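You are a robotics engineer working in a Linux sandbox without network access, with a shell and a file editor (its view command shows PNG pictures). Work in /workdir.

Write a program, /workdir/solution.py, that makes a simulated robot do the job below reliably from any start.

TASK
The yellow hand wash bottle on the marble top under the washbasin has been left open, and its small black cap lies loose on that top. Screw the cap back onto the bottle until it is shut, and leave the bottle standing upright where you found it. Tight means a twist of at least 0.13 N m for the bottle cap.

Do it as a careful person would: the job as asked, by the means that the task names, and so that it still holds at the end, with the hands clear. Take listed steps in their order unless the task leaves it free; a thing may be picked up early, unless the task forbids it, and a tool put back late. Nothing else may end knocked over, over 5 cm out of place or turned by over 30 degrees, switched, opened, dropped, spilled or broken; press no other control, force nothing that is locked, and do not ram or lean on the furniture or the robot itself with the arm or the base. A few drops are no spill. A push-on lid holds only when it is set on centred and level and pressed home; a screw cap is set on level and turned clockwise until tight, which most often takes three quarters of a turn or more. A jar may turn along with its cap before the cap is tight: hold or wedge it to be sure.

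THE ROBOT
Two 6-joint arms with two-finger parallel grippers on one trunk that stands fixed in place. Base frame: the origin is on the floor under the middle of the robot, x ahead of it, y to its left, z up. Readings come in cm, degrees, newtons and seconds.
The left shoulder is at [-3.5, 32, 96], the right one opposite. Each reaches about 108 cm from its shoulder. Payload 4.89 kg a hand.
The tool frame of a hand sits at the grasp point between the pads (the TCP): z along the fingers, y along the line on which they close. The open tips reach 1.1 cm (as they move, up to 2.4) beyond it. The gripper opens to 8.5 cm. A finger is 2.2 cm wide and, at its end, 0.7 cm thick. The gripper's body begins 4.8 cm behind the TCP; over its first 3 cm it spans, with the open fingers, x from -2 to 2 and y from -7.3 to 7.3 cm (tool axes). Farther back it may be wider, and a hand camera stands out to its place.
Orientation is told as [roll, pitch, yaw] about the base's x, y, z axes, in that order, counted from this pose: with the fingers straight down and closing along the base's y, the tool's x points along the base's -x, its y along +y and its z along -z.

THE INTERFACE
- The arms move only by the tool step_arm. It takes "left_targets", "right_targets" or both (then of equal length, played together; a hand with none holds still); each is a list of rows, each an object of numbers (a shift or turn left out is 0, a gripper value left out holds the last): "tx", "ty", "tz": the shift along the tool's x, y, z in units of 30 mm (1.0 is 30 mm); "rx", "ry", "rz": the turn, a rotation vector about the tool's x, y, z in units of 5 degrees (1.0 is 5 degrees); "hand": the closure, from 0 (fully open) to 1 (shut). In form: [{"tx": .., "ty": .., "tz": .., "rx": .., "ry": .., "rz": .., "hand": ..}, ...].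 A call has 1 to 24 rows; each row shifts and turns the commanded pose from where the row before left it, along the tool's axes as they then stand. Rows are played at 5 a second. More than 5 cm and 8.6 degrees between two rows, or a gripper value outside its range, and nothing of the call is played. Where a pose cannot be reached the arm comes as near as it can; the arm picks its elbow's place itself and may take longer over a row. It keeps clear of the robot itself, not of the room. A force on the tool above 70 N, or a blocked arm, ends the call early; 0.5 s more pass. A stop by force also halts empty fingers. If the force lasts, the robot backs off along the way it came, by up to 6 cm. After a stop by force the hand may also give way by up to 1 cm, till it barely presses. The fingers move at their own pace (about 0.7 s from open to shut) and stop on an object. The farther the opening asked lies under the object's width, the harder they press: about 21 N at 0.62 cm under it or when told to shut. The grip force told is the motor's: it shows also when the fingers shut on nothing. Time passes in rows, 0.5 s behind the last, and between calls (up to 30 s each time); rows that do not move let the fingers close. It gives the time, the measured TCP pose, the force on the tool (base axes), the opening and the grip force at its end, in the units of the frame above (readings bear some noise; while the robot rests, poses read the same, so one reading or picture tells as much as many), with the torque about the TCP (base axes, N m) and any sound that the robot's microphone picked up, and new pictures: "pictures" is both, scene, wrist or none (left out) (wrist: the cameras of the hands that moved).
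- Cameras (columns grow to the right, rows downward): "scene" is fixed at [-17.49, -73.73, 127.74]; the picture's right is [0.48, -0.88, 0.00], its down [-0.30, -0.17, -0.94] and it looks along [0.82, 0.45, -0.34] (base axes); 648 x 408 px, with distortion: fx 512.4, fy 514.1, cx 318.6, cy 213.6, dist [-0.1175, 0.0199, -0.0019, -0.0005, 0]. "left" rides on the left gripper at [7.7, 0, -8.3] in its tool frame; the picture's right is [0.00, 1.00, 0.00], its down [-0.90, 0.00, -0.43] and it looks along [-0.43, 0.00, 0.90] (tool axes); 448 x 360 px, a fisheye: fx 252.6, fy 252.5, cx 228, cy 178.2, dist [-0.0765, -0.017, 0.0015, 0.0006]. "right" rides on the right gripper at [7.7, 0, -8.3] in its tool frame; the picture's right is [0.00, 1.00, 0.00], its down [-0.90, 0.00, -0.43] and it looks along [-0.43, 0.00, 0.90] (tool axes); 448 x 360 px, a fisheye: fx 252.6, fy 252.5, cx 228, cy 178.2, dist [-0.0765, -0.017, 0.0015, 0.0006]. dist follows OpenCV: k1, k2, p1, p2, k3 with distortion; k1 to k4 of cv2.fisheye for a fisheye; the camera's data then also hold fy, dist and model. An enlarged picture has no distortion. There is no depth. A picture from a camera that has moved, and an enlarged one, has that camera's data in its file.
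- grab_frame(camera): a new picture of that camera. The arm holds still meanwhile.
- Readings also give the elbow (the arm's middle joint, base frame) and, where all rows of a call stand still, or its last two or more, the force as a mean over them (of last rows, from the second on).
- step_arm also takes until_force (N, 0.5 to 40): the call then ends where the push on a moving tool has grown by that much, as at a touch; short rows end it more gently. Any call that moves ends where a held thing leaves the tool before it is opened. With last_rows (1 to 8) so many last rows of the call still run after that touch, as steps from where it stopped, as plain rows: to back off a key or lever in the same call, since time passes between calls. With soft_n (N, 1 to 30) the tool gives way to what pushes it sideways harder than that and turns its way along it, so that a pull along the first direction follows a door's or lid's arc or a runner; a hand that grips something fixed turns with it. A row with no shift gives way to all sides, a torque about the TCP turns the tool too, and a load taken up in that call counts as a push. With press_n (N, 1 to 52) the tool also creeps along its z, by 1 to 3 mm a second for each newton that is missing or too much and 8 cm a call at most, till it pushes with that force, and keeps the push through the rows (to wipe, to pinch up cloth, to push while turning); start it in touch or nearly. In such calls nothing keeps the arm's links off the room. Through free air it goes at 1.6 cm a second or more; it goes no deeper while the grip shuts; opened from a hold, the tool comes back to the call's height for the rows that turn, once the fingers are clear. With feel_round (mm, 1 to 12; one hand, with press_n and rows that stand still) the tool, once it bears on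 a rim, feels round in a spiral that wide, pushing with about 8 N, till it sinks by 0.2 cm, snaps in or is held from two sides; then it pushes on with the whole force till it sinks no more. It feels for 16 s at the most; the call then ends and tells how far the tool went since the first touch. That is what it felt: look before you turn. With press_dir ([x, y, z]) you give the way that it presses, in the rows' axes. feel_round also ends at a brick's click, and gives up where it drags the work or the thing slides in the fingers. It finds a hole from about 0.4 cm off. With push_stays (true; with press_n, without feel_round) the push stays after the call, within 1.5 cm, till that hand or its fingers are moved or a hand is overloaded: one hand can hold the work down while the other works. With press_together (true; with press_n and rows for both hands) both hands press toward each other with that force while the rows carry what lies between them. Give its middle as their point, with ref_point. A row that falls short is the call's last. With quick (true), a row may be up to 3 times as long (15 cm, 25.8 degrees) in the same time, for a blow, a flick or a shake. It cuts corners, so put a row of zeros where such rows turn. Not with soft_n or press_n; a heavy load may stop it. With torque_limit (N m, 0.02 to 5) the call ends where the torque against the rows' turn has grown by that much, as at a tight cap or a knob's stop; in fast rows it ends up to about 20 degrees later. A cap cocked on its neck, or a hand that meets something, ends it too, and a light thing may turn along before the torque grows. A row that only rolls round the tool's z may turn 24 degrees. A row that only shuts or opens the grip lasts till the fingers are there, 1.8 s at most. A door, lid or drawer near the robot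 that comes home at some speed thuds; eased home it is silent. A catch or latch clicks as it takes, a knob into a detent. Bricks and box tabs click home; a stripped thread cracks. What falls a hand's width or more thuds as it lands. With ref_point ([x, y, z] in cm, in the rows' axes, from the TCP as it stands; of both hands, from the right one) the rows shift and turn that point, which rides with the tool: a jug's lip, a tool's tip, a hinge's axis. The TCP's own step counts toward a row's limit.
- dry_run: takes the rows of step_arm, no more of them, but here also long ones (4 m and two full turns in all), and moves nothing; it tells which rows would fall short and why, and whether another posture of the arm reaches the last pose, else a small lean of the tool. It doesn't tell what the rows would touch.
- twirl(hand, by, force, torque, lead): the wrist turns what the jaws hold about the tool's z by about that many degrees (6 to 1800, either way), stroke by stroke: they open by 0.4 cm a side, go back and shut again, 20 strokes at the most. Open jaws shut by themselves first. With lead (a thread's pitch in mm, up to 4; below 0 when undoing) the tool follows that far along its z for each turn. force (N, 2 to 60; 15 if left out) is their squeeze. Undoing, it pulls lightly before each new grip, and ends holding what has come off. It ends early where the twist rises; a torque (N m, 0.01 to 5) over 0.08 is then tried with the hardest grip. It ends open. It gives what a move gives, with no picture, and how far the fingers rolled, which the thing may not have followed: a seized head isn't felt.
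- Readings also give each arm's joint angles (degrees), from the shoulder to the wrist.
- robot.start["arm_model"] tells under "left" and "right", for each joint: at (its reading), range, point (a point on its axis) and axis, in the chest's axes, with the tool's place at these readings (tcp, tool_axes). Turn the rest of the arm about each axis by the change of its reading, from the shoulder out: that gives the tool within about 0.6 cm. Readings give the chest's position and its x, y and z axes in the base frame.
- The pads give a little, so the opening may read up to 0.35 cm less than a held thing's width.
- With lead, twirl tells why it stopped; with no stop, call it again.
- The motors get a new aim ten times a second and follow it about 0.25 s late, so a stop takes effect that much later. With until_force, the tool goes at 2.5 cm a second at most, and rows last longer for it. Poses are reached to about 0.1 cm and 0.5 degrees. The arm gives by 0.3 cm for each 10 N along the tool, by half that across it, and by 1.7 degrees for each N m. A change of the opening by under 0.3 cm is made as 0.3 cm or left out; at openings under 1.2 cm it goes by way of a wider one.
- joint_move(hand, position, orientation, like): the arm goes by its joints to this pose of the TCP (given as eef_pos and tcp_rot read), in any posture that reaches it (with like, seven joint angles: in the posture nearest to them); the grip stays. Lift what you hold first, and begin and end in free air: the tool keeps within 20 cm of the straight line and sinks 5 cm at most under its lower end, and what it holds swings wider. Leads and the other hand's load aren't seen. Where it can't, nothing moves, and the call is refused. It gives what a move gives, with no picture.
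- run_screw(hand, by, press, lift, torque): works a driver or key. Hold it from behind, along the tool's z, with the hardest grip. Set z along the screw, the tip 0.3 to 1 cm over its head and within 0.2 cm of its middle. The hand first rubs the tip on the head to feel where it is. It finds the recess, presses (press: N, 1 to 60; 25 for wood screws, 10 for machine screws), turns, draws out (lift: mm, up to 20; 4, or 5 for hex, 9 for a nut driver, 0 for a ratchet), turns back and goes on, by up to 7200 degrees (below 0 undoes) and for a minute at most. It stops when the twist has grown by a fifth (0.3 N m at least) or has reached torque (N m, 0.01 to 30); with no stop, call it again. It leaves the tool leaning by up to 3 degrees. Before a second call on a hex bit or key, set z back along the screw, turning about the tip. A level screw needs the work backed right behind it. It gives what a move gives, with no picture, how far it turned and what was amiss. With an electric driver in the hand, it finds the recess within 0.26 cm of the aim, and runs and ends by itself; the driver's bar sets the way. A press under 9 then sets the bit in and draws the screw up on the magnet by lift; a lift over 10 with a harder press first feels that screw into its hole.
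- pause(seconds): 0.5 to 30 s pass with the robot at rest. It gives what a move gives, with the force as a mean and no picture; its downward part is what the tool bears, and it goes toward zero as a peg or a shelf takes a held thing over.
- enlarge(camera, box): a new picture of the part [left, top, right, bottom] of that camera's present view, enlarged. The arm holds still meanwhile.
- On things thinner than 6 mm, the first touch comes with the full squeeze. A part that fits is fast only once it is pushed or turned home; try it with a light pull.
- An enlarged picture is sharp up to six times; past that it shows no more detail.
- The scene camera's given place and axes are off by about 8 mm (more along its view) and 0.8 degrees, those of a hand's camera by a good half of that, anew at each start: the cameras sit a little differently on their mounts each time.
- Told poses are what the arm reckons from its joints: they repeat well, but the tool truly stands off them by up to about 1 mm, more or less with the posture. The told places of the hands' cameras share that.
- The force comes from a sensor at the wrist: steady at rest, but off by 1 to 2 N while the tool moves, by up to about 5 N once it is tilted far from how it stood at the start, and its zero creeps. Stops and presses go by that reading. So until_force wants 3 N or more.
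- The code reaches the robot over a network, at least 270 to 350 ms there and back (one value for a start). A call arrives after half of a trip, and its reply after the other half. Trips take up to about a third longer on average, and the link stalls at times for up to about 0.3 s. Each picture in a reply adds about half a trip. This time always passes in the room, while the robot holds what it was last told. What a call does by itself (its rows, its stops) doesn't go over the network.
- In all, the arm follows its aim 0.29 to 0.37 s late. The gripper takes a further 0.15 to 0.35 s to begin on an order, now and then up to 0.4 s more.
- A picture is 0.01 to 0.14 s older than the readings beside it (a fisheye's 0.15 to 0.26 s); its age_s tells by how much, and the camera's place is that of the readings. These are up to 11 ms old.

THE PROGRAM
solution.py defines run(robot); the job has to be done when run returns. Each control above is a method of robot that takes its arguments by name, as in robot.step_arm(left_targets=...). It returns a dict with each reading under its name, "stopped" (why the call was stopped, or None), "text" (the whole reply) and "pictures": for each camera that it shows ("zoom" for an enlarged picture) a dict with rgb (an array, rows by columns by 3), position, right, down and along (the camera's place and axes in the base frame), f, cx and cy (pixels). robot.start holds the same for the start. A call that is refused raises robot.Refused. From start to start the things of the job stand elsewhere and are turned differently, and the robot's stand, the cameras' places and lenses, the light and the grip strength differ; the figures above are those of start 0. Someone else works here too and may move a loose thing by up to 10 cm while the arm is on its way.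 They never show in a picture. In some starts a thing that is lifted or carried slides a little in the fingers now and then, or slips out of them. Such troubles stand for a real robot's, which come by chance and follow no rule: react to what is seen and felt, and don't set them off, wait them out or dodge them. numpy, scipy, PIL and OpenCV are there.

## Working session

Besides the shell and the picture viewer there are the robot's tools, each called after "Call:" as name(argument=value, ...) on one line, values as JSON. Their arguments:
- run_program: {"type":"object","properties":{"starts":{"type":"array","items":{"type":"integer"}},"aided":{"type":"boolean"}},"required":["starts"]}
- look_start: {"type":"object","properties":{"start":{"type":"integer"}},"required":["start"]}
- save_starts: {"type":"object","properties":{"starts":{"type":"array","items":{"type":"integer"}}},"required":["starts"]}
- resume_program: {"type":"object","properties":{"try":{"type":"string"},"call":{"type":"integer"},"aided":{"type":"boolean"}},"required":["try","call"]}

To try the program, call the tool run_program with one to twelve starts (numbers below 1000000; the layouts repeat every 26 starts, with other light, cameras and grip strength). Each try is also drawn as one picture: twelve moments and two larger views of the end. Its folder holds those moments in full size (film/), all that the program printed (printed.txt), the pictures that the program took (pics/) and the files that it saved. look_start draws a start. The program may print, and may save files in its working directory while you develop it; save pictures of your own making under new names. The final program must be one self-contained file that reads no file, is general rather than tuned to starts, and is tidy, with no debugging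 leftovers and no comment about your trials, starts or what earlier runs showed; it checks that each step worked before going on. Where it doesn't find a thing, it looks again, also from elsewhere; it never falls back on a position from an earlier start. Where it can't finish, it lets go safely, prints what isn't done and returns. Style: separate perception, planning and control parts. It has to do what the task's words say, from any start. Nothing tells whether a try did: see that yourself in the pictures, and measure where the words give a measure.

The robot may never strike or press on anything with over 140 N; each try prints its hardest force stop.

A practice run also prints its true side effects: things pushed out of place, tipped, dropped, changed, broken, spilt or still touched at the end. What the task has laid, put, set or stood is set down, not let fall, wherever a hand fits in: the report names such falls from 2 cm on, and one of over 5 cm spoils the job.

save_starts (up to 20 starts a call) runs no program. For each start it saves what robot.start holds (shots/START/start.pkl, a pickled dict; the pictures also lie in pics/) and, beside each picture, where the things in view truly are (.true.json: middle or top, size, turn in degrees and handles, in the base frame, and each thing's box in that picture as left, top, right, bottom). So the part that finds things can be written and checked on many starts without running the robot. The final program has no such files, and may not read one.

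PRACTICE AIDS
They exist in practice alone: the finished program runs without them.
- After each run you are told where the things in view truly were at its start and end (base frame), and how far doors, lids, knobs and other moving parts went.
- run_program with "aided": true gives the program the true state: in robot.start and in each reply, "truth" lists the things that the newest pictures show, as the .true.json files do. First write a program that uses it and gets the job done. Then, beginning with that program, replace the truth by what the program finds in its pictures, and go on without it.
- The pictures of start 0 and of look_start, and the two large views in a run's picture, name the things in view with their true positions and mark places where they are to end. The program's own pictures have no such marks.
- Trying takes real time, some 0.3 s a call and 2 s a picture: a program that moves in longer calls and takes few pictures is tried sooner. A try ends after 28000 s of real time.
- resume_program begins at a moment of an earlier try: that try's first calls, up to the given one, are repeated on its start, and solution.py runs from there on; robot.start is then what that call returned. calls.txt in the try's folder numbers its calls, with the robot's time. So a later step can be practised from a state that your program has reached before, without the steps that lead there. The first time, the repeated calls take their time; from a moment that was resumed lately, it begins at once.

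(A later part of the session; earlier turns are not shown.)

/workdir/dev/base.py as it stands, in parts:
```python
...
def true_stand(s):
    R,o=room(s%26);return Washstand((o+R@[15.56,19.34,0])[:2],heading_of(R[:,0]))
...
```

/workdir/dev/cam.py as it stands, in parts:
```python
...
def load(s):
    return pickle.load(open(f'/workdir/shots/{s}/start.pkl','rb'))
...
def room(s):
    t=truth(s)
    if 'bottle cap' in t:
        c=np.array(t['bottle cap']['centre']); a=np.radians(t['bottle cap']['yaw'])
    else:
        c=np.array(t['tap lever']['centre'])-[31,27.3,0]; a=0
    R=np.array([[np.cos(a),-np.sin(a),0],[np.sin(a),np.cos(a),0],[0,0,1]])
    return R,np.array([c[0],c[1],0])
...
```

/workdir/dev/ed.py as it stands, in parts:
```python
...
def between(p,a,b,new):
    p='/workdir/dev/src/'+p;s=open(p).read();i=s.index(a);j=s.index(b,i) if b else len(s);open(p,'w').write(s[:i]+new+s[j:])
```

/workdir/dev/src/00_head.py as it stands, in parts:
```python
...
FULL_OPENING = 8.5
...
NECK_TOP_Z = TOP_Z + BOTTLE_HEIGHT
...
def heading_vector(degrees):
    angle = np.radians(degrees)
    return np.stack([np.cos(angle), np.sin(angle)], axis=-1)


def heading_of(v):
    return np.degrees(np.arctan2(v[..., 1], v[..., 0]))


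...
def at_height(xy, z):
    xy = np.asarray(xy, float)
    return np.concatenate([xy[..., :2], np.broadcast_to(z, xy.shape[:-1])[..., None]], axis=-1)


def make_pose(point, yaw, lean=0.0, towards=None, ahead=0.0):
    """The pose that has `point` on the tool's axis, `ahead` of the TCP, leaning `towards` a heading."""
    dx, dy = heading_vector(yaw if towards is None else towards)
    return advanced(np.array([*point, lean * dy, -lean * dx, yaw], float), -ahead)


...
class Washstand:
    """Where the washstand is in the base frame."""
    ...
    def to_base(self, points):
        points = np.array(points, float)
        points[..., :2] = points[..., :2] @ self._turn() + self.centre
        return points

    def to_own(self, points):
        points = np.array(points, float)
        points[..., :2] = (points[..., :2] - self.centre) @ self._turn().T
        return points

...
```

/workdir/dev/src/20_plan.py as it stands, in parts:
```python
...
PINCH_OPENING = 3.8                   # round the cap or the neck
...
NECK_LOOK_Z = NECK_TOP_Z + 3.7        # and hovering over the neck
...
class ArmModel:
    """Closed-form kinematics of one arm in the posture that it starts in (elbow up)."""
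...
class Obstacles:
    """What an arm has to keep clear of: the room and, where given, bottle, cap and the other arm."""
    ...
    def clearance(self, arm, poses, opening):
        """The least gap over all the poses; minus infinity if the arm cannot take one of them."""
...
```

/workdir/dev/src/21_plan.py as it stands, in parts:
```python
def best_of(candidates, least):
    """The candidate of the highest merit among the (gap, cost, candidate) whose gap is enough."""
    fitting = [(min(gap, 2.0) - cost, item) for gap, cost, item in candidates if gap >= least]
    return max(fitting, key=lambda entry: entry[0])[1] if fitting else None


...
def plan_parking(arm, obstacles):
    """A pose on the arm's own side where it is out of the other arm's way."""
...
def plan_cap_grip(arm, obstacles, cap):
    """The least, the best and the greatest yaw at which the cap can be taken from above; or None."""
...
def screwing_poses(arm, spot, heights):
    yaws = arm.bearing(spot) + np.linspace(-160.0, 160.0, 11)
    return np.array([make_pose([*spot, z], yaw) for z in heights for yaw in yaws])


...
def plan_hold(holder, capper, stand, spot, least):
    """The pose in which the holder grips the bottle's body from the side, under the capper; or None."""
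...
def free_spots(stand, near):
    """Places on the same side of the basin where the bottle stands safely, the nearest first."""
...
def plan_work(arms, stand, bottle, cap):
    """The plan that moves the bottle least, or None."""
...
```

```bash
cd /workdir; sed -n 200,520p dev/src/40_job.py
```

```text
        self.cap, hand.mount, hand.cap_sightings = cap, mount, hand.cap_sightings + fresh

    def calibrate_from_above(self):
        self.look_at(BOTTLE, CAP)
        self.calibrate(NECK_LOOK_Z, self.capper.model.bearing(self.cap) + np.array([-120.0, 0.0, 120.0]))
        self.stand = fit_washstand([self.look_at(BOTTLE, CAP)], self.stand, (10.0, 6.0, 4.0))[0]

    def calibrate_close_by(self):
        self.calibrate(CAP_LOOK_Z, self.cap_yaws())
        self.capper.is_calibrated = True

    def cap_yaws(self):
        """The least, the best and the greatest yaw at which the fingers get down to the cap."""
        self.look_at(BOTTLE, CAP)
        yaws = plan_cap_grip(self.capper.model, Obstacles(self.stand, self.bottle), self.cap)
        if yaws is None:
            raise Setback("the fingers cannot get at the cap")
        return yaws

    def fetch_and_set_cap(self):
        neck = self.measure_neck()
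        least, best, greatest = self.cap_yaws()
        if np.linalg.norm(self.bottle - neck) > 1.0:
            raise Setback("the bottle is no longer where it was")
        self.bottle = neck
        for yaw in (best, least, greatest):
            if sighting := self.sight_cap(CAP_LOOK_Z, yaw):
                break
        else:
            raise Setback("the cap is no longer where it was")
        self.cap = sighting.foot[:2]
        try:
            self.pick_cap(yaw)
            self.set_cap_on()
        finally:
            if not self.cap_is_on:
                self.lay_cap_down(sighting.foot[:2])

    def pick_cap(self, yaw):
        """Takes the cap from above and checks how it sits in the fingers."""
        hand = self.capper
        hand.move(make_pose([*self.cap, CAP_GRIP_Z + 1.8], yaw), speed=4.0)
        if hand.feel(raised(hand.aim, -1.8), speed=1.5):
            raise Setback("the fingers met something on the way down to the cap")
        hand.grip(*CAP_WIDTHS, gently=True)
        self.cap = None
        hand.move(raised(hand.aim, 1.5), speed=2.0)
        self.held_cap()

    def lay_cap_down(self, near):
        """Puts the cap back on the top, if the capper still has it, and lets go."""
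        hand = self.capper
        if CAP_WIDTHS[0] < hand.opening < CAP_WIDTHS[1]:
            for spot in [*cap_spots(self.stand, self.bottle, near)[:1], near]:
                yaws = plan_cap_grip(hand.model, Obstacles(self.stand, self.bottle), spot)
                if yaws is not None:
                    self.lower_cap(make_pose([*spot, CAP_GRIP_Z], yaws[1]))
                    self.cap = spot
                    break
            else:
                raise Impasse("there is no place to lay the cap down")
        hand.back_off(PINCH_OPENING, 3.0)

    def lower_cap(self, pose):
        """Takes the held cap to a pose on the top, feeling for the top over the last bit."""
        self.travel(self.capper, raised(pose, 2.5), margin=0.9, speed=LOADED_SPEED)
        self.capper.move(raised(pose, 0.8), speed=3.0)
        if not self.capper.feel(raised(pose, -1.0), force=3.0):
            raise Setback("the cap did not meet the top")

    # ---------------------------------------- righting a fallen cap

    def right_cap(self):
        """Moves and turns the cap, if need be, until it stands lid up where it can be taken from above."""
        laid_axis = np.zeros(3)
        for moves in range(6):
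            axis = self.inspect_cap()
            if axis[2] > 0.5 and (moves > 0 or self.plan() is not None):
                return
            if axis[:2] @ laid_axis[:2] < 0.0:
                axis = -axis
            for spot in cap_spots(self.stand, self.bottle, self.cap):
                if move := plan_cap_move(self.capper.model, Obstacles(self.stand, self.bottle), self.cap, axis, spot):
                    break
            else:
                raise Impasse("the cap lies where it cannot be taken")
            take, lay, laid_axis = move
            self.shift_cap(take, lay)
            self.cap = spot
        raise Setback("the cap does not come to stand upright")

    def inspect_cap(self):
        """Looks at the cap from high up and from close by, brings its place up to date and tells its axis."""
        for hand in sorted(self.hands.values(), key=lambda hand: hand is not self.capper):
            if poses := plan_cap_looks(hand.model, Obstacles(self.stand, self.bottle), self.cap):
                break
        else:
            raise Impasse("the cap lies where it cannot be looked at")
        self.give_cap_to(hand)
        hand.set_opening(PINCH_OPENING)
        views = []
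        for pose in poses:
            self.travel(hand, pose)
            views.append(hand.close_up(CAP, at_height(self.cap, TOP_Z), 2.2))
        found = examine_cap(views, self.cap)
        if found is None:
            raise Setback("the cap is no longer where it was")
        self.cap, axis = found
        return axis

    def shift_cap(self, take, lay):
        """Takes the cap in one pose and lays it down in another."""
        hand = self.capper
        self.travel(hand, advanced(take, -3.5))
        try:
            if hand.feel(take, speed=1.5):
                raise Setback("the fingers met something on the way to the cap")
            hand.grip(CAP_WIDTHS[0], 3.0, gently=True)
            self.cap = None
            hand.move(raised(hand.aim, 2.5), speed=3.0)
            self.lower_cap(lay)
        finally:
            hand.back_off(PINCH_OPENING, 3.5)

    # ---------------------------------------- setting the cap on

    def measure_neck(self):
        """Finds the bottle's axis to a fraction of a mm, looking down its flanks from three sides."""
        hand = self.capper
        self.look_at(BOTTLE)
        if not can_screw_at(hand.model, self.stand, self.bottle, least=0.3):
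            raise Setback("the bottle stands where the cap cannot be turned")
        views = []
        for yaw in bottle_viewing_yaws(hand.model, self.stand, self.bottle):
            self.travel(hand, make_pose([*self.bottle, NECK_LOOK_Z], yaw))
            views.append(hand.close_up(BOTTLE, at_height(self.bottle, TOP_Z), 0.7))
        axis = measure_bottle(views, self.bottle)
        if axis is None:
            raise Setback("the bottle's neck could not be measured")
        self.bottle = axis
        self.home = axis if self.home is None else self.home
        return axis

    def held_cap(self):
        """From the TCP to the foot of the cap, as the capper's camera now shows it between the fingers."""
        hand = self.capper
        view = hand.close_up(CAP, hand.pose[:3] - CAP_BELOW_TCP * UP, 1.0)
        offset = measure_held_cap(view, self.stand) if hand.opening > CAP_WIDTHS[0] else None
        if offset is None or abs(offset[0]) > 0.8 or abs(offset[2] - CAP_BELOW_TCP) > 0.8:
            raise Setback("the cap has slipped in the fingers")
        return view.tool @ offset

    def set_cap_on(self):
        """Lowers the cap onto the neck, trying again a little aside until it drops over it."""
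        hand = self.capper
        yaw = min(bottle_viewing_yaws(hand.model, self.stand, self.bottle), key=lambda yaw: abs(yaw - hand.aim[5]))
        self.travel(hand, make_pose([*self.bottle, NECK_LOOK_Z], yaw), speed=LOADED_SPEED)
        self.check_bottle()
        offset, misses = self.held_cap(), []
        for _ in range(20):
            hand.settle(make_pose(at_height(self.bottle + next_try(misses, yaw), NECK_TOP_Z + 0.5) - offset, yaw))
            if not hand.feel(raised(hand.aim, -0.5 - CAP_DROP - 0.7)):
                raise Setback("the cap did not meet the neck")
            offset = self.held_cap()
            foot = hand.pose[:3] + offset
            if foot[2] < NECK_TOP_Z - 0.6 * CAP_DROP:
                self.bottle, self.cap_is_on, self.turned = foot[:2], True, 0.0
                return
            misses.append(foot[:2] - self.bottle)
            hand.move(raised(hand.aim, 0.6), speed=3.0)
        raise Setback("the cap did not drop over the neck")

    # ---------------------------------------- tightening

    def tighten(self):
        """Takes the bottle to where the holder can grip it, if it cannot here, and screws the cap tight."""
        capper, holder = self.capper, self.holder
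        if not CAP_WIDTHS[0] < capper.opening < CAP_WIDTHS[1]:
            self.return_to_bottle()
        try:
            spot = plan_holding_spot(holder.model, capper.model, self.stand, self.bottle)
            if spot is None:
                raise Setback("there is no place where both hands can work on the bottle")
            self.grip_cap_afresh()
            if spot is not self.bottle:
                self.start_thread()
                self.haul(plan_track(self.stand, self.bottle, spot))
                self.grip_cap_afresh()
            self.screw_home()
        finally:
            capper.back_off(PINCH_OPENING, 3.0)

    def return_to_bottle(self):
        """Brings the capper back over the capped bottle after it has had to let go."""
        capper = self.capper
        self.park(self.holder)
        if not can_screw_at(capper.model, self.stand, self.bottle, STAYING_GAP):
            spot = plan_holding_spot(self.holder.model, capper.model, self.stand, self.bottle)
            if spot is None:
                raise Setback("there is no place where both hands can work on the bottle")
            self.carry_bottle(spot)
        self.measure_neck()

    def grip_cap_afresh(self):
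        """Grips the cap on the bottle from above, centred, at the right height and with room to turn it."""
        hand = self.capper
        yaw = hand.model.bearing(self.bottle) + FIRST_TURN / 2
        height = NECK_TOP_Z - CAP_DROP - THREAD_PITCH * min(self.turned / 360.0, 1.0) + CAP_BELOW_TCP
        hand.set_opening(PINCH_OPENING)
        hand.move(make_pose([*self.bottle, hand.aim[2]], yaw))
        if hand.feel(make_pose([*self.bottle, height], yaw), speed=2.0):
            raise Setback("the fingers met something on the way down to the cap")
        hand.settle(hand.aim)
        hand.set_opening(0.0)
        if not CAP_WIDTHS[0] < hand.opening < CAP_WIDTHS[1]:
            self.cap_is_on = False
            raise Setback("the cap is not on the bottle")

    def start_thread(self):
        """Gives the cap its first turn, if it has not had it, pressing it onto the thread."""
        hand = self.capper
        turn = FIRST_TURN - self.turned
        if turn > 0:
            end = shifted(hand.aim, -UP * THREAD_PITCH * turn / 360.0, -turn)
            if hand.play(subdivide([hand.aim, end], 1.0, 8.0)[1:], press_n=9.0):
                raise Setback("the cap jammed as it was turned")
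            self.turned += turn
            hand.move(raised(hand.aim, 0.2), speed=1.0)

    def screw_home(self):
        """Holds the bottle with the other hand and turns the cap until it is tight."""
        capper, holder = self.capper, self.holder
        hold = plan_hold(holder.model, capper.model, self.stand, self.bottle, least=0.3)
        if hold is None:
            raise Setback("the bottle cannot be held where it stands")
        holder.set_opening(HOLD_OPENING)
        self.travel(holder, advanced(hold, -7.0))
        try:
            if holder.feel(hold, force=6.0, speed=2.4):
                raise Setback("the holding hand met something on its way in")
            holder.grip(*BODY_WIDTHS)
            self.start_thread()
            self.turned += capper.twirl(450.0, AIMED_TORQUE)
            if self.turned < LEAST_TURN:
                self.turned = max(self.turned + capper.twirl(-self.turned - 30.0, 2 * AIMED_TORQUE), 0.0)
                raise Setback("the cap jammed before it was home, and was undone")
            torque = self.final_twist()
            if torque < TIGHT_TORQUE:
                raise Setback(f"the cap takes only {torque:.2f} N m")
        finally:
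            capper.set_opening(PINCH_OPENING)
            holder.back_off(HOLD_OPENING, 7.0)

    def final_twist(self):
        """Turns the cap on degree by degree and tells the greatest twist that it stood at rest."""
        hand = self.capper
        free, torques = hand.twist(), []
        hand.grip(*CAP_WIDTHS)
        while len(torques) < 15 and max(torques, default=0.0) < AIMED_TORQUE:
            hand.play([shifted(hand.aim, turn=-1.0)])
            torques.append(hand.twist() - free)
        return max(torques)

    # ---------------------------------------- moving the bottle

    def carry_bottle(self, goal):
        """Takes the bottle by its top to another place, until it is seen standing there."""
        hand = self.capper
        for _ in range(3):
            self.look_at(BOTTLE)
            if np.linalg.norm(self.bottle - goal) < 1.0:
                return
            track = plan_track(self.stand, self.bottle, goal, self.cap)
            grip = None if track is None else plan_carry(hand.model, Obstacles(self.stand, cap=self.cap), track)
            if grip is None:
                raise Setback("the bottle cannot be carried from where it stands")
            self.travel(hand, advanced(grip, -4.0))
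            self.check_bottle()
            self.home = self.bottle if self.home is None else self.home
            try:
                if hand.feel(grip, speed=2.4):
                    raise Setback("the fingers met something on the way to the bottle")
                hand.grip(*NECK_OR_CAP_WIDTHS)
                self.haul(track)
            finally:
                hand.back_off(PINCH_OPENING, 4.0)
        raise Setback("the bottle does not stay where it is put")

    def haul(self, track):
        """Lifts the gripped bottle a little, takes it along the track and sets it down."""
        hand = self.capper
        start = hand.aim
        poses = [shifted(start, at_height(xy - track[0], CARRY_LIFT)) for xy in track]
        for way in (poses, poses[::-1]):
            try:
                hand.move(way[0], speed=2.0)
                hanging = hand.reading("wrist_force")[2]
                for first in range(1, len(way), 2):
                    hand.move(*way[first:first + 2], speed=LOADED_SPEED)
                    if hand.reading("wrist_force")[2] > hanging + 1.6:
                        raise Setback("the bottle slid down in the fingers")
            finally:
                self.bottle = track[0] + (hand.pose - start)[:2]
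                is_held = hand.opening > NECK_OR_CAP_WIDTHS[0]
                is_down = not is_held or hand.feel(raised(hand.aim, -CARRY_LIFT - 1.0), force=3.0)
            if is_down and way is poses:
                return
        raise Setback("the bottle found nothing to stand on and was taken back")


def run(robot):
    Job(robot).do()
```

```bash
cd /workdir; cat dev/sim.py; cat dev/logger.py; cat dev/base.py; cat dev/ed.py
```

```text
"""Planning test: the job with ideal perception and contact, on made-up layouts."""
exec(open('/workdir/dev/base.py').read()); exec(open('/workdir/dev/src/40_job.py').read())
from multiprocessing import Pool
import io,contextlib,types,traceback
np.set_printoptions(precision=1)
D0=load(1); W=types.SimpleNamespace()
def callers():
    fr=sys._getframe(1);n=[]
    while fr: n.append(fr.f_code.co_name);fr=fr.f_back
    return n
class Fake:
    class Refused(Exception): pass
    def __init__(s,starts):
        s.start=dict(D0); s.P={}; s.w={'left':8.5,'right':8.5}; s.gap=(9,''); s.n=0; s.arms={k:ArmModel(D0,k) for k in s.w}
        for k,p in starts.items(): s.P[k]=np.array([*p,0,0,0.]); 
        s.start.update(s.reply())
    def reply(s,stopped=None):
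        r={'stopped':stopped,'pictures':{**D0['pictures'],'zoom':D0['pictures']['left']},'fingers rolled':170.}
        for k,p in s.P.items():
            r[k+'_eef_pos']=p[:3].copy(); r[k+'_tcp_rot']=Rotation.from_matrix(tool_axes(p)@FINGERS_DOWN).as_euler('xyz',degrees=True)
            r[k+'_gripper_width']=s.w[k]; r[k+'_wrist_force']=[0,0,0]; r[k+'_torque']=[0,0,0]
        return r
    def pause(s,**k): return s.reply()
    def grab_frame(s,**k): return s.reply()
    def enlarge(s,**k): return s.reply()
    def twirl(s,**k): return s.reply()
    def step_arm(s,**k):
        side='left' if 'left_targets' in k else 'right'; c=callers(); s.n+=1; poses=[]; p0=s.P[side]
        for row in k[side+'_targets']:
            if 'hand' in row:
                w=8.5*(1-row['hand'])
                if w<2.3:
                    w=4.76 if 'screw_home' in c and side!=W.job.capper.side else 2.04 if 'carry_bottle' in c and not W.job.cap_is_on else 2.42
                s.w[side]=w; continue
            p=s.P[side];A=tool_axes(p)
            q=pose_from_axes(p[:3]+A@[3*row[x] for x in('tx','ty','tz')],A@Rotation.from_rotvec([5*row[x] for x in('rx','ry','rz')],degrees=True).as_matrix(),p[5])
            s.P[side]=q; poses.append(q)
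        st=None
        if 'until_force' in k:
            back={'haul':1.0,'set_cap_on':0.7,'lower_cap':1.0}.get(c[c.index('feel')+1])
            if back and poses and k[side+'_targets'][-1] is not None:
                s.P[side]=raised(s.P[side],back); st='touch'; poses=[]
        if 'haul' in c: W.bottle=W.bottle+(s.P[side]-p0)[:2]
        if poses:
            o='left' if side=='right' else 'right'; free='travel' in c
            ob=Obstacles(W.st,W.bottle if free else None,None,s.arms[o].spheres(s.P[o],s.w[o])[0] if free else None)
            g=ob.clearance(s.arms[side],np.array(poses),s.w[side])
            if g<s.gap[0] and 'survey' not in c and 'pick_cap' not in c: s.gap=(round(g,1),'<'.join(c[4:7]))
        return s.reply(st)
G=globals()
G['find_washstand']=lambda v:W.st
G['fit_washstand']=lambda v,st,r:(W.st,100)
G['find_thing']=lambda v,st,sh:(W.bottle+W.rng.normal(0,1,2) if sh is BOTTLE else W.cap+W.rng.normal(0,.5,2))
def _loc(v,st,sh,e):
    p=W.bottle if sh is BOTTLE else W.cap; W.share=min(W.share,share_in_view(v,st,sh,p)) if 'look_at' in callers() else W.share
    return p+W.rng.normal(0,.1,2) if share_in_view(v,st,sh,p)>0.4 else None
G['locate']=_loc; G['spot_fallen_cap']=lambda *a:None
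G['is_still_there']=lambda *a:True
G['sight_lying_cap']=lambda *a:types.SimpleNamespace(foot=at_height(W.cap,TOP_Z))
G['fit_mount']=lambda s:(W.cap.copy(),np.zeros(6),0.)
G['measure_bottle']=lambda v,n:W.bottle.copy()
G['measure_held_cap']=lambda *a:np.array([0,0,2.6])
G['examine_cap']=lambda *a:(W.cap.copy(),UP)
Job.final_twist=lambda s:0.22
Hand.picture=lambda s:s.camera.carried_to(s.pose)
Hand.close_up=lambda s,*a:View(D0['pictures']['left'],s.pose)
_sc=Job.shift_cap
def _shift(j,a,b): _sc(j,a,b); W.cap=(b[:3]+tool_axes(b)[:,2]*2.3)[:2]
Job.shift_cap=_shift
_hi=Hand.__init__
def _init(s,robot,side):
    _hi(s,robot,side); s.camera=View(D0['pictures'][side],np.array([*D0[side+'_eef_pos'],0,0,0.]))
Hand.__init__=_init
def one(seed):
    rng=W.rng=np.random.default_rng(seed)
    while True:
        yaw=rng.choice(YAWS); c=np.array([rng.integers(7,15)*5.,rng.integers(-2,6)*5.]) if yaw==0 else np.array([rng.integers(9,15)*5.,rng.integers(-3,3)*5.])
        st=Washstand(np.zeros(2),yaw); cap=st.to_base(c); st=W.st=Washstand(st.to_base(c+[15.56,19.34]),yaw)
        b=rng.uniform([-9,-21.5],[16.5,-15]); 
        if np.hypot(*b)<19.6: continue
        W.bottle=st.to_base(b); W.cap=cap
        if MOVED:
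            W.cap=cap+rng.uniform(-8,8,2)
            if not st.has_room(W.cap,1.5,1.3) or np.linalg.norm(W.cap-W.bottle)<4: continue
        mid=(cap+W.bottle)/2
        starts={'left':[*(mid+rng.uniform([-17,18],[0,32])),rng.uniform(107,117)],'right':[*(mid+rng.uniform([-17,-32],[5,-15])),rng.uniform(107,117)]}
        if yaw: starts={'left':[rng.uniform(38,56),rng.uniform(-8,-3),rng.uniform(107,117)],'right':[rng.uniform(32,54),rng.uniform(-61,-44),rng.uniform(107,117)]} if yaw<0 else {'right':[rng.uniform(38,56),-rng.uniform(-8,-3),rng.uniform(107,117)],'left':[rng.uniform(32,54),-rng.uniform(-61,-44),rng.uniform(107,117)]}
        R=Fake(starts)
        if all(Obstacles(st).clearance(R.arms[k],R.P[k][None],8.5)>-0.4 for k in starts): break
    home=W.bottle.copy(); W.share=1; out=io.StringIO(); t=time.time(); cap0=st.to_own(W.cap)
    with contextlib.redirect_stdout(out):
        try: W.job=Job(R); W.job.do()
        except Exception: traceback.print_exc(file=out)
    lines=out.getvalue().strip().split('\n')
    ok=len(lines)==1 and 'is shut' in lines[0] and R.gap[0]>0.25
    return '%s %d yaw %d c %s b %s cap %s %s gap %s share %.2f off %.1f n %d t %.0f %s'%('ok ' if ok else 'BAD' if 'is shut' not in lines[-1] else 'hm ',seed,yaw,c,b,cap0,W.job.capper and W.job.capper.side,R.gap,W.share,np.linalg.norm(W.bottle-home),R.n,time.time()-t,'' if ok else list(dict.fromkeys(lines))[-8:])
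YAWS=[0,0,0,-45]; MOVED=False
if __name__=='__main__':
    exec(sys.argv[3] if len(sys.argv)>3 else '')
    for r in Pool(2).imap(one,range(int(sys.argv[1]),int(sys.argv[2]))): print(r,flush=True)


# ---- development logging
import pickle, sys, traceback
np.set_printoptions(suppress=True, precision=3, linewidth=200)
class Logged:
    def __init__(s, robot):
        s.r = robot; s.start = robot.start; s.Refused = robot.Refused; s.log = [('start', {}, 'start', robot.start)]; s.last = {}; s.rel = {}
    def __getattr__(s, name):
        f = getattr(s.r, name)
        def call(**k):
            r = f(**k)
            fr = sys._getframe(1); names = []
            while fr and len(names) < 8:
                names.append(fr.f_code.co_name); fr = fr.f_back
            s.log.append((name, k, '<'.join(names), r))
            for t in r.get('truth') or []:
                if t['name'] in ('hand wash bottle', 'bottle cap') and 'tilt' in t:
                    now = np.array([*t['centre'], t['tilt']]); old = s.last.get(t['name'])
                    held = [h for h in ('left', 'right') if 1.5 < r.get(h + '_gripper_width', 9) < 2.8 and r[h + '_finger_force'] > 5]
                    if held:
                        h = held[0]; ax = Rotation.from_euler("xyz", r[h + "_tcp_rot"], degrees=True).as_matrix() @ FINGERS_DOWN
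                        rel = np.array([*((now[:3] - r[h + '_eef_pos']) @ ax), t['tilt'] / 10]); o = s.rel.get(t['name'])
                        if np.hypot(*(now[:2] - r[h + '_eef_pos'][:2])) < 3:
                            if o is None: s.rel[t['name']] = rel
                            elif ('cap' in t['name'] or 'haul' in names) and (np.abs(rel - o)[[2, 3]].max() > 0.17 or np.abs(rel - o).max() > 0.27):
                                print('      INHAND', len(s.log) - 1, r.get('time_s'), t['name'][-3:], rel.round(2), names[3:5]); s.rel[t['name']] = rel
                            s.last[t['name']] = now
                            continue
                    elif 'left_gripper_width' in r: s.rel = {}
                    if old is None or np.abs(now - old).max() > 0.25:
                        print('      TRUTH', len(s.log) - 1, r.get('time_s'), t['name'][-3:], t['centre'], t['yaw'], t['tilt'])
                    s.last[t['name']] = now
            if r.get('stopped') and 'until_force' not in k: print('      STOP', len(s.log) - 1, r['stopped'][:150])
            for l in r.get('text', '').split('\n'):
                if l.startswith('heard') or 'out of reach' in l: print('      SAID', len(s.log) - 1, l[:170])
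            return r
        return call
def _wrap(owner, name, show):
    f = owner[name] if isinstance(owner, dict) else getattr(owner, name)
    def g(*a, **k):
        r = f(*a, **k); t = show(r, *a)
        if t is not None: print(' ', len(_L.log) - 1, name, *t)
        return r
    owner.__setitem__(name, g) if isinstance(owner, dict) else setattr(owner, name, g)
def _true(name):
    return next((np.array(v[:3]) for k, v in _L.last.items() if k.endswith(name)), np.zeros(3))
_G = globals()
_wrap(_G, 'plan_work', lambda r, arms, st, b, c: (r and (r.capper, st.to_own(b).round(1), st.to_own(r.capping_spot).round(1)) or (None, st.to_own(b), st.to_own(c))) if _L.__dict__.setdefault('lp', None) != (_L.__dict__.__setitem__('lp', r and (r.capper, r.capping_spot is b)) or _L.lp) or r is None else None)
_wrap(_G, 'fit_mount', lambda r, s: ('cap', r[0].round(2), 'mount', r[1].round(2), round(r[2], 3)))
_wrap(_G, 'measure_bottle', lambda r, v, n: (r, _true('wash bottle')[:2]))
_wrap(_G, 'measure_held_cap', lambda r, v, st: (r if r is None else r.round(2), 'z %.2f' % (v.tcp[2] - r[2] - NECK_TOP_Z) if r is not None else ''))
_wrap(Job, 'final_twist', lambda r, job: (round(r, 3), 'turned', round(job.turned), 'grips', job.capper.reading('finger_force'), job.holder.reading('finger_force')))
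_wrap(Job, 'glance', lambda r, job, v: None if len(r) == (1 if job.cap_is_on else 2) and np.linalg.norm(job.bottle - _true('wash bottle')[:2]) < 0.5 else ([x.name for x in r], job.bottle, job.cap))
_run = run
def run(robot):
    global _L
    L = _L = Logged(robot)
    try: _run(L)
    except RuntimeError as e: print(e)
    except Exception: traceback.print_exc(file=sys.stdout)
    finally:
        pickle.dump(L.log, open('log.pkl', 'wb'))
        print('calls', len(L.log), 'time', max(x[3].get('time_s', 0) for x in L.log))

_wrap(_G, 'examine_cap', lambda r, v, n: (r, 'true', _L.last.get('bottle cap')))
_wrap(Job, 'shift_cap', lambda r, j, a, b: ('lean', np.hypot(*a[3:5]).round(), np.hypot(*b[3:5]).round(), 'yaw', (b[5] - a[5]).round()))
import sys,glob,time,os,pickle; sys.path.insert(0,'/workdir/dev')
from cam import load,truth,room
exec(''.join(open(f).read() for f in sorted(glob.glob('/workdir/dev/src/[0-3]*.py'))))
np.set_printoptions(suppress=True,precision=2,linewidth=220)
SHOTS=sorted((int(s) for s in os.listdir('/workdir/shots') if s.isdigit()),key=lambda s:(s%26,s))
def true_stand(s):
    R,o=room(s%26);return Washstand((o+R@[15.56,19.34,0])[:2],heading_of(R[:,0]))
def start_views(d):
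    sp=[]
    for side in ('left','right'):
        A=ArmModel(d,side);sp.append(A.spheres(np.array([*d[side+'_eef_pos'],0,0,0.]),8.5)[0])
    sp=np.vstack(sp);vs=[]
    for k in ('scene','left','right'):
        v=View(d['pictures'][k]);v.mask_spheres(sp);vs.append(v)
    return vs
def readlog(run):
    d='/workdir/runs/'+run if os.path.isdir('/workdir/runs/'+run) else sorted(glob.glob('/workdir/runs/%s*'%run))[-1]
    return pickle.load(open(d+'/log.pkl','rb'))
def shots_of(log):
    """(index, caller, side, picture, pose, opening, truth dict)"""
    out=[];last=log[0][3];tr={}
    for i,(name,k,who,r) in enumerate(log):
        if 'left_tcp_rot' in r: last=r
        for t in r.get('truth') or []:
            if t['name'] in ('hand wash bottle', 'bottle cap'): tr={**tr,('cap' if 'cap' in t['name'] else 'bottle'):t}
        if name in('grab_frame','enlarge'):
            side=k['camera'];p=r['pictures']['zoom' if name=='enlarge' else side]
            if side=='scene': out.append(dict(i=i,who=who,side=side,p=p,view=View(p),truth=tr,name=name));continue
            ax=Rotation.from_euler('xyz',last[side+'_tcp_rot'],degrees=True).as_matrix()@FINGERS_DOWN
            pose=pose_from_axes(last[side+'_eef_pos'],ax,0.)
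            out.append(dict(i=i,who=who,side=side,p=p,pose=pose,opening=last[side+'_gripper_width'],view=View(p,pose),truth=tr,name=name))
    return out
def montage(ims,path='/workdir/dev/a.png',cols=4,h=320):
    ims=[cv2.resize(i,(int(i.shape[1]*h/i.shape[0]),h),interpolation=cv2.INTER_AREA) for i in ims]
    rows=[np.hstack(ims[i:i+cols]) for i in range(0,len(ims),cols)]
    w=max(r.shape[1] for r in rows)
    cv2.imwrite(path,np.vstack([np.pad(r,((0,0),(0,w-r.shape[1]),(0,0))) for r in rows])[...,::-1])
def label(im,text):
    im=im.copy();cv2.putText(im,text,(4,20),0,0.65,(255,0,0),2);return im
def draw(im,pts,col,r=1):
    for u in pts:
        if np.isfinite(u).all(): cv2.circle(im,(int(u[0]*16),int(u[1]*16)),16*r,col,-1,cv2.LINE_AA,4)
    return im
def sub(p,a,b,n=1):
    p='/workdir/dev/src/'+p;s=open(p).read();assert s.count(a)==n,(p,a,s.count(a));open(p,'w').write(s.replace(a,b))
def between(p,a,b,new):
    p='/workdir/dev/src/'+p;s=open(p).read();i=s.index(a);j=s.index(b,i) if b else len(s);open(p,'w').write(s[:i]+new+s[j:])
```

```bash
cd /workdir; cat > dev/q.py <<'EOF'
exec(open('/workdir/dev/base.py').read())
D0=load(1)
arms={k:ArmModel(D0,k) for k in('left','right')}
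for s in range(14):
    R,o=room(s); print(s,o[:2],round(heading_of(R[:,0])),true_stand(s).centre)
for c in ([40,20],[45,25],[35,25],[35,-10],[70,-10]):
    st=Washstand(np.array(c)+np.array([15.56,19.34]),0.)
    for side in arms:
        arm=arms[side]
        print(c,side)
        for r in (34,40,48):
            print('   ',r,[round(Obstacles(st).clearance(arm,make_pose(at_height(arm.base[:2]+r*heading_vector(-arm.mirror*o),z),0.),8.5),1) for z in (113,120) for o in (-30,-15,0,15,30)])
EOF
python dev/q.py
```

```text
0 [ 42.4 -42.4] -45 [ 67.08 -39.73]
1 [60.  5.] 0 [75.56 24.34]
2 [70.  0.] 0 [85.56 19.34]
3 [65. -5.] 0 [80.56 14.34]
4 [55.  0.] 0 [70.56 19.34]
5 [60. 10.] 0 [75.56 29.34]
6 [ 38.9 -45.9] -45 [ 63.58 -43.23]
7 [ 46.  -45.9] -45 [ 70.68 -43.23]
8 [65.  0.] 0 [80.56 19.34]
9 [55.  0.] 0 [70.56 19.34]
10 [60.  0.] 0 [75.56 19.34]
11 [60.  5.] 0 [75.56 24.34]
12 [55. 25.] 0 [70.56 44.34]
13 [35. -5.] 0 [50.56 14.34]
[40, 20] left
    34 [8.5, 8.5, 8.5, 8.5, 8.6, 8.5, 8.5, 8.5, 8.5, 8.6]
    40 [8.5, 8.5, 8.5, 8.5, 5.7, 8.5, 8.5, 8.5, 8.5, 5.7]
    48 [8.5, 4.0, 2.0, 7.8, -2.0, 8.5, 6.5, 5.4, 7.2, -2.0]
[40, 20] right
    34 [-4.3, -4.6, -5.5, -7.3, -9.8, -4.3, -4.6, -5.5, -7.3, -9.8]
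    40 [-3.8, -4.5, -5.2, -6.8, -9.2, -3.8, -4.5, -5.2, -6.8, -9.2]
    48 [-3.3, -4.5, -5.0, -6.4, -8.6, -3.3, -4.5, -5.0, -6.4, -8.6]
[45, 25] left
    34 [8.5, 8.5, 8.5, 8.5, 8.6, 8.5, 8.5, 8.5, 8.5, 8.6]
    40 [8.5, 8.5, 8.5, 8.5, 8.5, 8.5, 8.5, 8.5, 8.5, 8.5]
    48 [8.5, 8.5, 7.1, 8.5, 4.7, 8.5, 8.5, 8.5, 8.5, 4.7]
[45, 25] right
    34 [-0.4, -3.9, -7.2, -10.2, -12.7, -0.4, -3.9, -7.2, -10.2, -12.7]
    40 [0.5, -3.0, -6.4, -9.5, -12.1, 0.5, -3.0, -6.4, -9.5, -12.1]
    48 [1.2, -2.2, -5.7, -8.9, -11.6, 1.2, -2.2, -5.7, -8.9, -11.6]
[35, 25] left
    34 [8.5, 8.5, 8.5, 8.5, 8.6, 8.5, 8.5, 8.5, 8.5, 8.6]
    40 [8.5, 7.2, 5.1, 6.3, 7.1, 8.5, 8.5, 7.2, 8.4, 7.1]
    48 [7.6, 2.9, 0.9, 2.9, 3.0, 7.0, 2.2, 0.6, 2.2, 3.0]
[35, 25] right
    34 [-9.6, -9.6, -10.5, -12.3, -13.5, -9.6, -9.6, -10.5, -12.3, -13.5]
    40 [-9.5, -9.5, -10.2, -11.8, -13.5, -9.5, -9.5, -10.2, -11.8, -13.5]
    48 [-8.8, -9.5, -10.0, -11.4, -13.5, -8.8, -9.5, -10.0, -11.4, -13.5]
[35, -10] left
    34 [8.5, 2.3, -2.9, -1.8, 1.6, 8.5, 2.3, -2.9, -1.8, 1.6]
    40 [4.8, 2.4, -5.4, -7.6, -3.6, 8.3, 2.4, -5.4, -6.9, -3.6]
    48 [2.1, -3.2, -8.0, -13.9, -10.5, 6.4, 2.2, -7.9, -11.7, -7.8]
[35, -10] right
    34 [8.5, 8.5, 8.5, 8.5, 8.6, 8.5, 8.5, 8.5, 8.5, 8.6]
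    40 [8.5, 8.5, 8.5, 8.5, 8.5, 8.5, 8.5, 8.5, 8.5, 8.5]
    48 [7.6, 8.5, 8.1, 8.5, 8.5, 7.0, 8.5, 8.2, 8.5, 8.5]
[70, -10] left
    34 [8.5, 8.5, 8.5, 8.5, 8.6, 8.5, 8.5, 8.5, 8.5, 8.6]
    40 [8.5, 8.5, 8.5, 8.5, 8.5, 8.5, 8.5, 8.5, 8.5, 8.5]
    48 [8.5, 8.5, 8.5, 8.5, 8.5, 8.5, 8.5, 8.5, 8.5, 8.5]
[70, -10] right
    34 [8.5, 8.5, 8.5, 8.5, 8.6, 8.5, 8.5, 8.5, 8.5, 8.6]
    40 [8.5, 8.5, 8.5, 8.5, 8.5, 8.5, 8.5, 8.5, 8.5, 8.5]
    48 [8.5, 8.5, 8.5, 8.5, 8.5, 8.5, 8.5, 8.5, 8.5, 8.5]
```

```bash
cd /workdir; cat dev/cam.py
```

```text
import pickle, json, numpy as np, cv2
def load(s):
    return pickle.load(open(f'/workdir/shots/{s}/start.pkl','rb'))
def truth(s):
    out={}
    for c in ['scene','left','right']:
        for x in json.load(open(f'/workdir/shots/{s}/pics/000_{c}.true.json'))['things']:
            out[x['name']]=x
    return out
def room(s):
    t=truth(s)
    if 'bottle cap' in t:
        c=np.array(t['bottle cap']['centre']); a=np.radians(t['bottle cap']['yaw'])
    else:
        c=np.array(t['tap lever']['centre'])-[31,27.3,0]; a=0
    R=np.array([[np.cos(a),-np.sin(a),0],[np.sin(a),np.cos(a),0],[0,0,1]])
    return R,np.array([c[0],c[1],0])
def project(p,P):
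    P=np.atleast_2d(P)-p['position']
    x,y,z=P@p['right'],P@p['down'],P@p['along']
    f=p['f'];fy=p.get('fy',f);m=p.get('model')
    if m=='fisheye':
        r=np.hypot(x,y);th=np.arctan2(r,z);k=p['dist']
        d=th*(1+k[0]*th**2+k[1]*th**4+k[2]*th**6+k[3]*th**8)/np.maximum(r,1e-9)
        u,v=x*d,y*d
    else:
        u,v=x/z,y/z
        if m=='radial':
            k1,k2,p1,p2,k3=p['dist'];r2=u*u+v*v;s=1+k1*r2+k2*r2**2+k3*r2**3
            u,v=u*s+2*p1*u*v+p2*(r2+2*u*u),v*s+p1*(r2+2*v*v)+2*p2*u*v
    return np.stack([p['cx']+f*u,p['cy']+fy*v],-1)
def ray(p,uv):
    uv=np.atleast_2d(np.array(uv,float));f=p['f'];fy=p.get('fy',f);m=p.get('model')
    K=np.array([[f,0,p['cx']],[0,fy,p['cy']],[0,0,1]])
    if m=='fisheye': n=cv2.fisheye.undistortPoints(uv[:,None],K,np.array(p['dist']))[:,0]
    elif m=='radial': n=cv2.undistortPoints(uv[:,None],K,np.array(p['dist']))[:,0]
    else: n=(uv-[p['cx'],p['cy']])/[f,fy]
    d=n[:,:1]*p['right']+n[:,1:]*p['down']+p['along']
    return d/np.linalg.norm(d,axis=1,keepdims=True)
```

```bash
cd /workdir; python - <<'EOF'
exec(open('/workdir/dev/ed.py').read())
between('20_plan.py' if 'def plan_parking' in open('dev/src/20_plan.py').read() else '21_plan.py','def plan_parking','def plan_cap_grip','''def plan_parking(arm, obstacles):
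    """A pose on the arm's own side where it is out of the other arm's way; or None."""
    candidates = []
    for outward in np.arange(-60.0, 31.0, 15.0):
        for nearer in (0.0, 6.0):
            pose = make_pose(at_height(arm.base[:2] + (40.0 - nearer) * heading_vector(-arm.mirror * outward), 113.0), 0.0)
            candidates.append((obstacles.clearance(arm, pose, FULL_OPENING) - 3.0, (abs(outward) + nearer) / 100, pose))
    return best_of(candidates, -2.0)


''')
EOF
cat > dev/q.py <<'EOF'
exec(open('/workdir/dev/base.py').read())
D0=load(1)
arms={k:ArmModel(D0,k) for k in('left','right')}
yaw=-45
for c in ([55,-10],[50,-10],[55,-15],[60,-10],[45,-5]):
    st=Washstand(np.zeros(2),yaw); cap=st.to_base(np.array(c,float)); st=Washstand(st.to_base(np.array(c)+[15.56,19.34]),yaw)
    bottle=st.to_base(np.array([-1.8,-21.]))
    print(c,cap,st.centre,plan_work(arms,st,bottle,cap))
    for capper,holder in (('left','right'),('right','left')):
        arm=arms[capper]
        print(' ',capper,plan_cap_grip(arm,Obstacles(st),cap))
        for spot in [bottle,*free_spots(st,bottle)]:
            g=Obstacles(st).clearance(arm,screwing_poses(arm,spot,(NECK_TOP_Z+1.3,NECK_LOOK_Z+.5)),PINCH_OPENING)
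            h=[plan_hold(arms[holder],arm,st,spot,l) is not None for l in (1.0,.6,.3,0,-1,-3)]
            if g>-1: print('     ',st.to_own(spot),round(g,1),h)
EOF
python dev/q.py
```

```text
[55, -10] [ 31.82 -45.96] [ 56.5  -43.29] None
  left None
      [-17.25 -12.65] 1.9 [False, False, False, False, False, False]
      [-18.  -10.4] 1.6 [False, False, False, False, False, False]
  right None
      [ -1.8 -21. ] 1.7 [False, False, False, False, False, False]
      [ -1.5 -20.9] 1.7 [False, False, False, False, False, False]
      [ -3.75 -20.9 ] 1.8 [False, False, False, False, False, True]
      [  0.75 -20.9 ] 1.6 [False, False, False, False, False, False]
      [ -6.  -20.9] 2.1 [False, False, False, False, False, True]
      [  3.  -20.9] 1.8 [False, False, False, False, False, False]
      [ -7.5 -19.4] 1.6 [False, False, False, False, False, True]
      [  5.25 -20.9 ] 0.8 [False, False, False, False, False, False]
      [ -9.  -20.9] 2.9 [False, False, False, False, True, True]
      [ -9.75 -18.65] 1.7 [False, False, False, False, False, True]
      [  7.5 -20.9] -0.7 [False, False, False, False, False, False]
      [-11.25 -20.9 ] 3.8 [False, False, True, True, True, True]
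      [-12.   -18.65] 2.5 [False, False, False, False, True, True]
      [-13.5 -20.9] 4.8 [True, True, True, True, True, True]
      [-12.75 -16.4 ] 1.6 [False, False, False, False, True, True]
      [-14.25 -18.65] 3.6 [True, True, True, True, True, True]
      [-15.75 -20.9 ] 5.9 [True, True, True, True, True, True]
      [-15.  -16.4] 2.5 [False, True, True, True, True, True]
      [-16.5  -18.65] 4.8 [True, True, True, True, True, True]
      [-15.75 -14.15] 1.8 [False, False, False, True, True, True]
      [-17.25 -16.4 ] 3.9 [True, True, True, True, True, True]
      [-18.  -20.9] 7.2 [True, True, True, True, True, True]
      [-17.25 -12.65] 1.9 [False, False, True, True, True, True]
      [-18.  -10.4] 1.6 [False, False, True, True, True, True]
[50, -10] [ 28.28 -42.43] [ 52.96 -39.75] None
  left (np.float64(-111.38623599167826), np.float64(-66.38623599167826), np.float64(-21.386235991678262))
      [-15.  -16.4] 2.5 [False, False, False, False, False, False]
      [-16.5  -18.65] 4.8 [False, False, False, False, False, False]
      [-15.75 -14.15] 1.8 [False, False, False, False, False, False]
      [-17.25 -16.4 ] 3.9 [False, False, False, False, False, False]
      [-18.  -20.9] 7.2 [False, False, False, False, False, False]
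      [-17.25 -12.65] 1.9 [False, False, False, False, False, False]
      [-18.  -10.4] 1.6 [False, False, False, False, False, False]
  right None
      [ -1.8 -21. ] 1.7 [False, False, False, False, False, False]
      [ -1.5 -20.9] 1.7 [False, False, False, False, False, False]
      [ -3.75 -20.9 ] 1.8 [False, False, False, False, False, True]
      [  0.75 -20.9 ] 1.6 [False, False, False, False, False, False]
      [ -6.  -20.9] 2.1 [False, False, False, False, False, True]
      [  3.  -20.9] 1.8 [False, False, False, False, False, False]
      [ -7.5 -19.4] 1.6 [False, False, False, False, False, True]
      [  5.25 -20.9 ] 0.8 [False, False, False, False, False, False]
      [ -9.  -20.9] 2.9 [False, False, False, False, False, True]
      [ -9.75 -18.65] 1.7 [False, False, False, False, False, True]
      [  7.5 -20.9] -0.7 [False, False, False, False, False, False]
      [-11.25 -20.9 ] 3.8 [False, False, False, False, True, True]
      [-12.   -18.65] 2.5 [False, False, False, False, True, True]
      [-13.5 -20.9] 4.8 [False, False, False, True, True, True]
      [-12.75 -16.4 ] 1.6 [False, False, False, False, True, True]
      [-14.25 -18.65] 3.5 [False, False, True, True, True, True]
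      [-15.  -16.4] 2.5 [False, False, True, True, True, True]
      [-16.5  -18.65] 4.8 [True, True, True, True, True, True]
      [-15.75 -14.15] 1.8 [False, False, False, True, True, True]
      [-17.25 -16.4 ] 3.8 [True, True, True, True, True, True]
      [-17.25 -12.65] 1.9 [False, False, True, True, True, True]
      [-18.  -10.4] 1.6 [False, True, True, True, True, True]
[55, -15] [ 28.28 -49.5 ] [ 52.96 -46.82] None
  left None
  right None
      [ -1.8 -21. ] 1.7 [False, False, False, False, False, False]
      [ -1.5 -20.9] 1.7 [False, False, False, False, False, False]
      [ -3.75 -20.9 ] 1.8 [False, False, False, False, False, False]
      [  0.75 -20.9 ] 1.7 [False, False, False, False, False, False]
      [ -6.  -20.9] 2.1 [False, False, False, False, False, False]
      [  3.  -20.9] 1.7 [False, False, False, False, False, False]
      [ -7.5 -19.4] 1.6 [False, False, False, False, False, True]
      [  5.25 -20.9 ] 0.8 [False, False, False, False, False, False]
      [ -9.  -20.9] 2.9 [False, False, False, False, False, True]
      [ -9.75 -18.65] 1.7 [False, False, False, False, False, True]
      [  7.5 -20.9] -0.7 [False, False, False, False, False, False]
      [-11.25 -20.9 ] 3.8 [False, False, False, False, True, True]
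      [-12.   -18.65] 2.5 [False, False, False, False, False, True]
      [-13.5 -20.9] 4.7 [False, False, False, False, True, True]
      [-12.75 -16.4 ] 1.6 [False, False, False, False, False, True]
      [-14.25 -18.65] 3.6 [False, False, False, False, True, True]
      [-15.75 -20.9 ] 5.9 [False, False, False, False, True, True]
      [-15.  -16.4] 2.5 [False, False, False, False, True, True]
      [-16.5  -18.65] 4.8 [False, False, True, True, True, True]
      [-15.75 -14.15] 1.8 [False, False, False, False, True, True]
      [-17.25 -16.4 ] 3.8 [False, False, True, True, True, True]
      [-17.25 -12.65] 1.9 [False, False, False, True, True, True]
      [-18.  -10.4] 1.6 [False, False, False, False, True, True]
[60, -10] [ 35.36 -49.5 ] [ 60.03 -46.82] WorkPlan(capper='right', capping_spot=array([ 43.91, -60.4 ]))
  left None
  right (np.float64(-85.5486128054381), np.float64(-40.5486128054381), np.float64(4.451387194561903))
      [ -1.8 -21. ] 1.7 [False, False, False, False, False, False]
      [ -1.5 -20.9] 1.7 [False, False, False, False, False, False]
      [ -3.75 -20.9 ] 1.8 [False, False, False, False, False, True]
      [  0.75 -20.9 ] 1.6 [False, False, False, False, False, False]
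      [ -6.  -20.9] 2.1 [False, False, False, False, False, True]
      [  3.  -20.9] 1.8 [False, False, False, False, False, False]
      [ -7.5 -19.4] 1.6 [False, False, False, False, False, True]
      [  5.25 -20.9 ] 0.8 [False, False, False, False, False, False]
      [ -9.  -20.9] 2.9 [False, False, False, False, True, True]
      [ -9.75 -18.65] 1.7 [False, False, False, False, False, True]
      [  7.5 -20.9] -0.7 [False, False, False, False, False, False]
      [-11.25 -20.9 ] 3.8 [False, True, True, True, True, True]
      [-12.   -18.65] 2.5 [False, False, False, True, True, True]
      [-13.5 -20.9] 4.8 [True, True, True, True, True, True]
      [-12.75 -16.4 ] 1.6 [False, False, False, False, True, True]
      [-14.25 -18.65] 3.6 [True, True, True, True, True, True]
      [-15.75 -20.9 ] 5.9 [True, True, True, True, True, True]
      [-15.  -16.4] 2.5 [False, True, True, True, True, True]
      [-16.5  -18.65] 4.8 [True, True, True, True, True, True]
      [-15.75 -14.15] 1.8 [False, False, False, True, True, True]
      [-17.25 -16.4 ] 3.9 [True, True, True, True, True, True]
      [-18.  -20.9] 7.2 [True, True, True, True, True, True]
      [-17.25 -12.65] 1.9 [False, True, True, True, True, True]
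      [-18.  -10.4] 1.6 [False, False, True, True, True, True]
[45, -5] [ 28.28 -35.36] [ 52.96 -32.68] None
  left (np.float64(-94.34686507804524), np.float64(-49.34686507804524), np.float64(-4.346865078045241))
      [ -9.  -20.9] 2.9 [False, False, False, False, False, False]
      [ -9.75 -18.65] 1.7 [False, False, False, False, False, False]
      [-11.25 -20.9 ] 3.8 [False, False, False, False, False, False]
      [-12.   -18.65] 2.5 [False, False, False, False, False, False]
      [-13.5 -20.9] 4.7 [False, False, False, False, False, False]
      [-12.75 -16.4 ] 1.6 [False, False, False, False, False, False]
      [-14.25 -18.65] 3.5 [False, False, False, False, False, False]
      [-15.75 -20.9 ] 5.9 [False, False, False, False, False, False]
      [-15.  -16.4] 2.5 [False, False, False, False, False, False]
      [-16.5  -18.65] 4.8 [False, False, False, False, False, False]
      [-15.75 -14.15] 1.8 [False, False, False, False, False, False]
      [-17.25 -16.4 ] 3.9 [False, False, False, False, False, False]
      [-18.  -20.9] 7.2 [False, False, False, False, False, False]
      [-17.25 -12.65] 1.9 [False, False, False, False, False, False]
      [-18.  -10.4] 1.6 [False, False, False, False, False, False]
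  right None
      [ -1.8 -21. ] 1.7 [False, False, False, False, False, True]
      [ -1.5 -20.9] 1.7 [False, False, False, False, False, True]
      [ -3.75 -20.9 ] 1.8 [False, False, False, False, False, True]
      [  0.75 -20.9 ] 1.7 [False, False, False, False, False, False]
      [ -6.  -20.9] 2.1 [False, False, False, False, False, True]
      [  3.  -20.9] 1.7 [False, False, False, False, False, False]
      [ -7.5 -19.4] 1.6 [False, False, False, False, False, True]
      [  5.25 -20.9 ] 0.8 [False, False, False, False, False, False]
      [ -9.  -20.9] 2.9 [False, False, False, True, True, True]
      [ -9.75 -18.65] 1.7 [False, False, False, False, True, True]
      [  7.5 -20.9] -0.7 [False, False, False, False, False, False]
      [-11.25 -20.9 ] 3.8 [False, True, True, True, True, True]
      [-12.   -18.65] 2.5 [False, False, False, True, True, True]
      [-13.5 -20.9] 4.7 [True, True, True, True, True, True]
      [-12.75 -16.4 ] 1.6 [False, False, False, False, True, True]
      [-14.25 -18.65] 3.6 [True, True, True, True, True, True]
      [-15.75 -20.9 ] 5.9 [True, True, True, True, True, True]
      [-15.  -16.4] 2.5 [True, True, True, True, True, True]
      [-16.5  -18.65] 4.8 [True, True, True, True, True, True]
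      [-15.75 -14.15] 1.8 [False, True, True, True, True, True]
      [-17.25 -16.4 ] 3.8 [True, True, True, True, True, True]
      [-17.25 -12.65] 1.9 [True, True, True, True, True, True]
      [-18.  -10.4] 1.6 [True, True, True, True, True, True]
```

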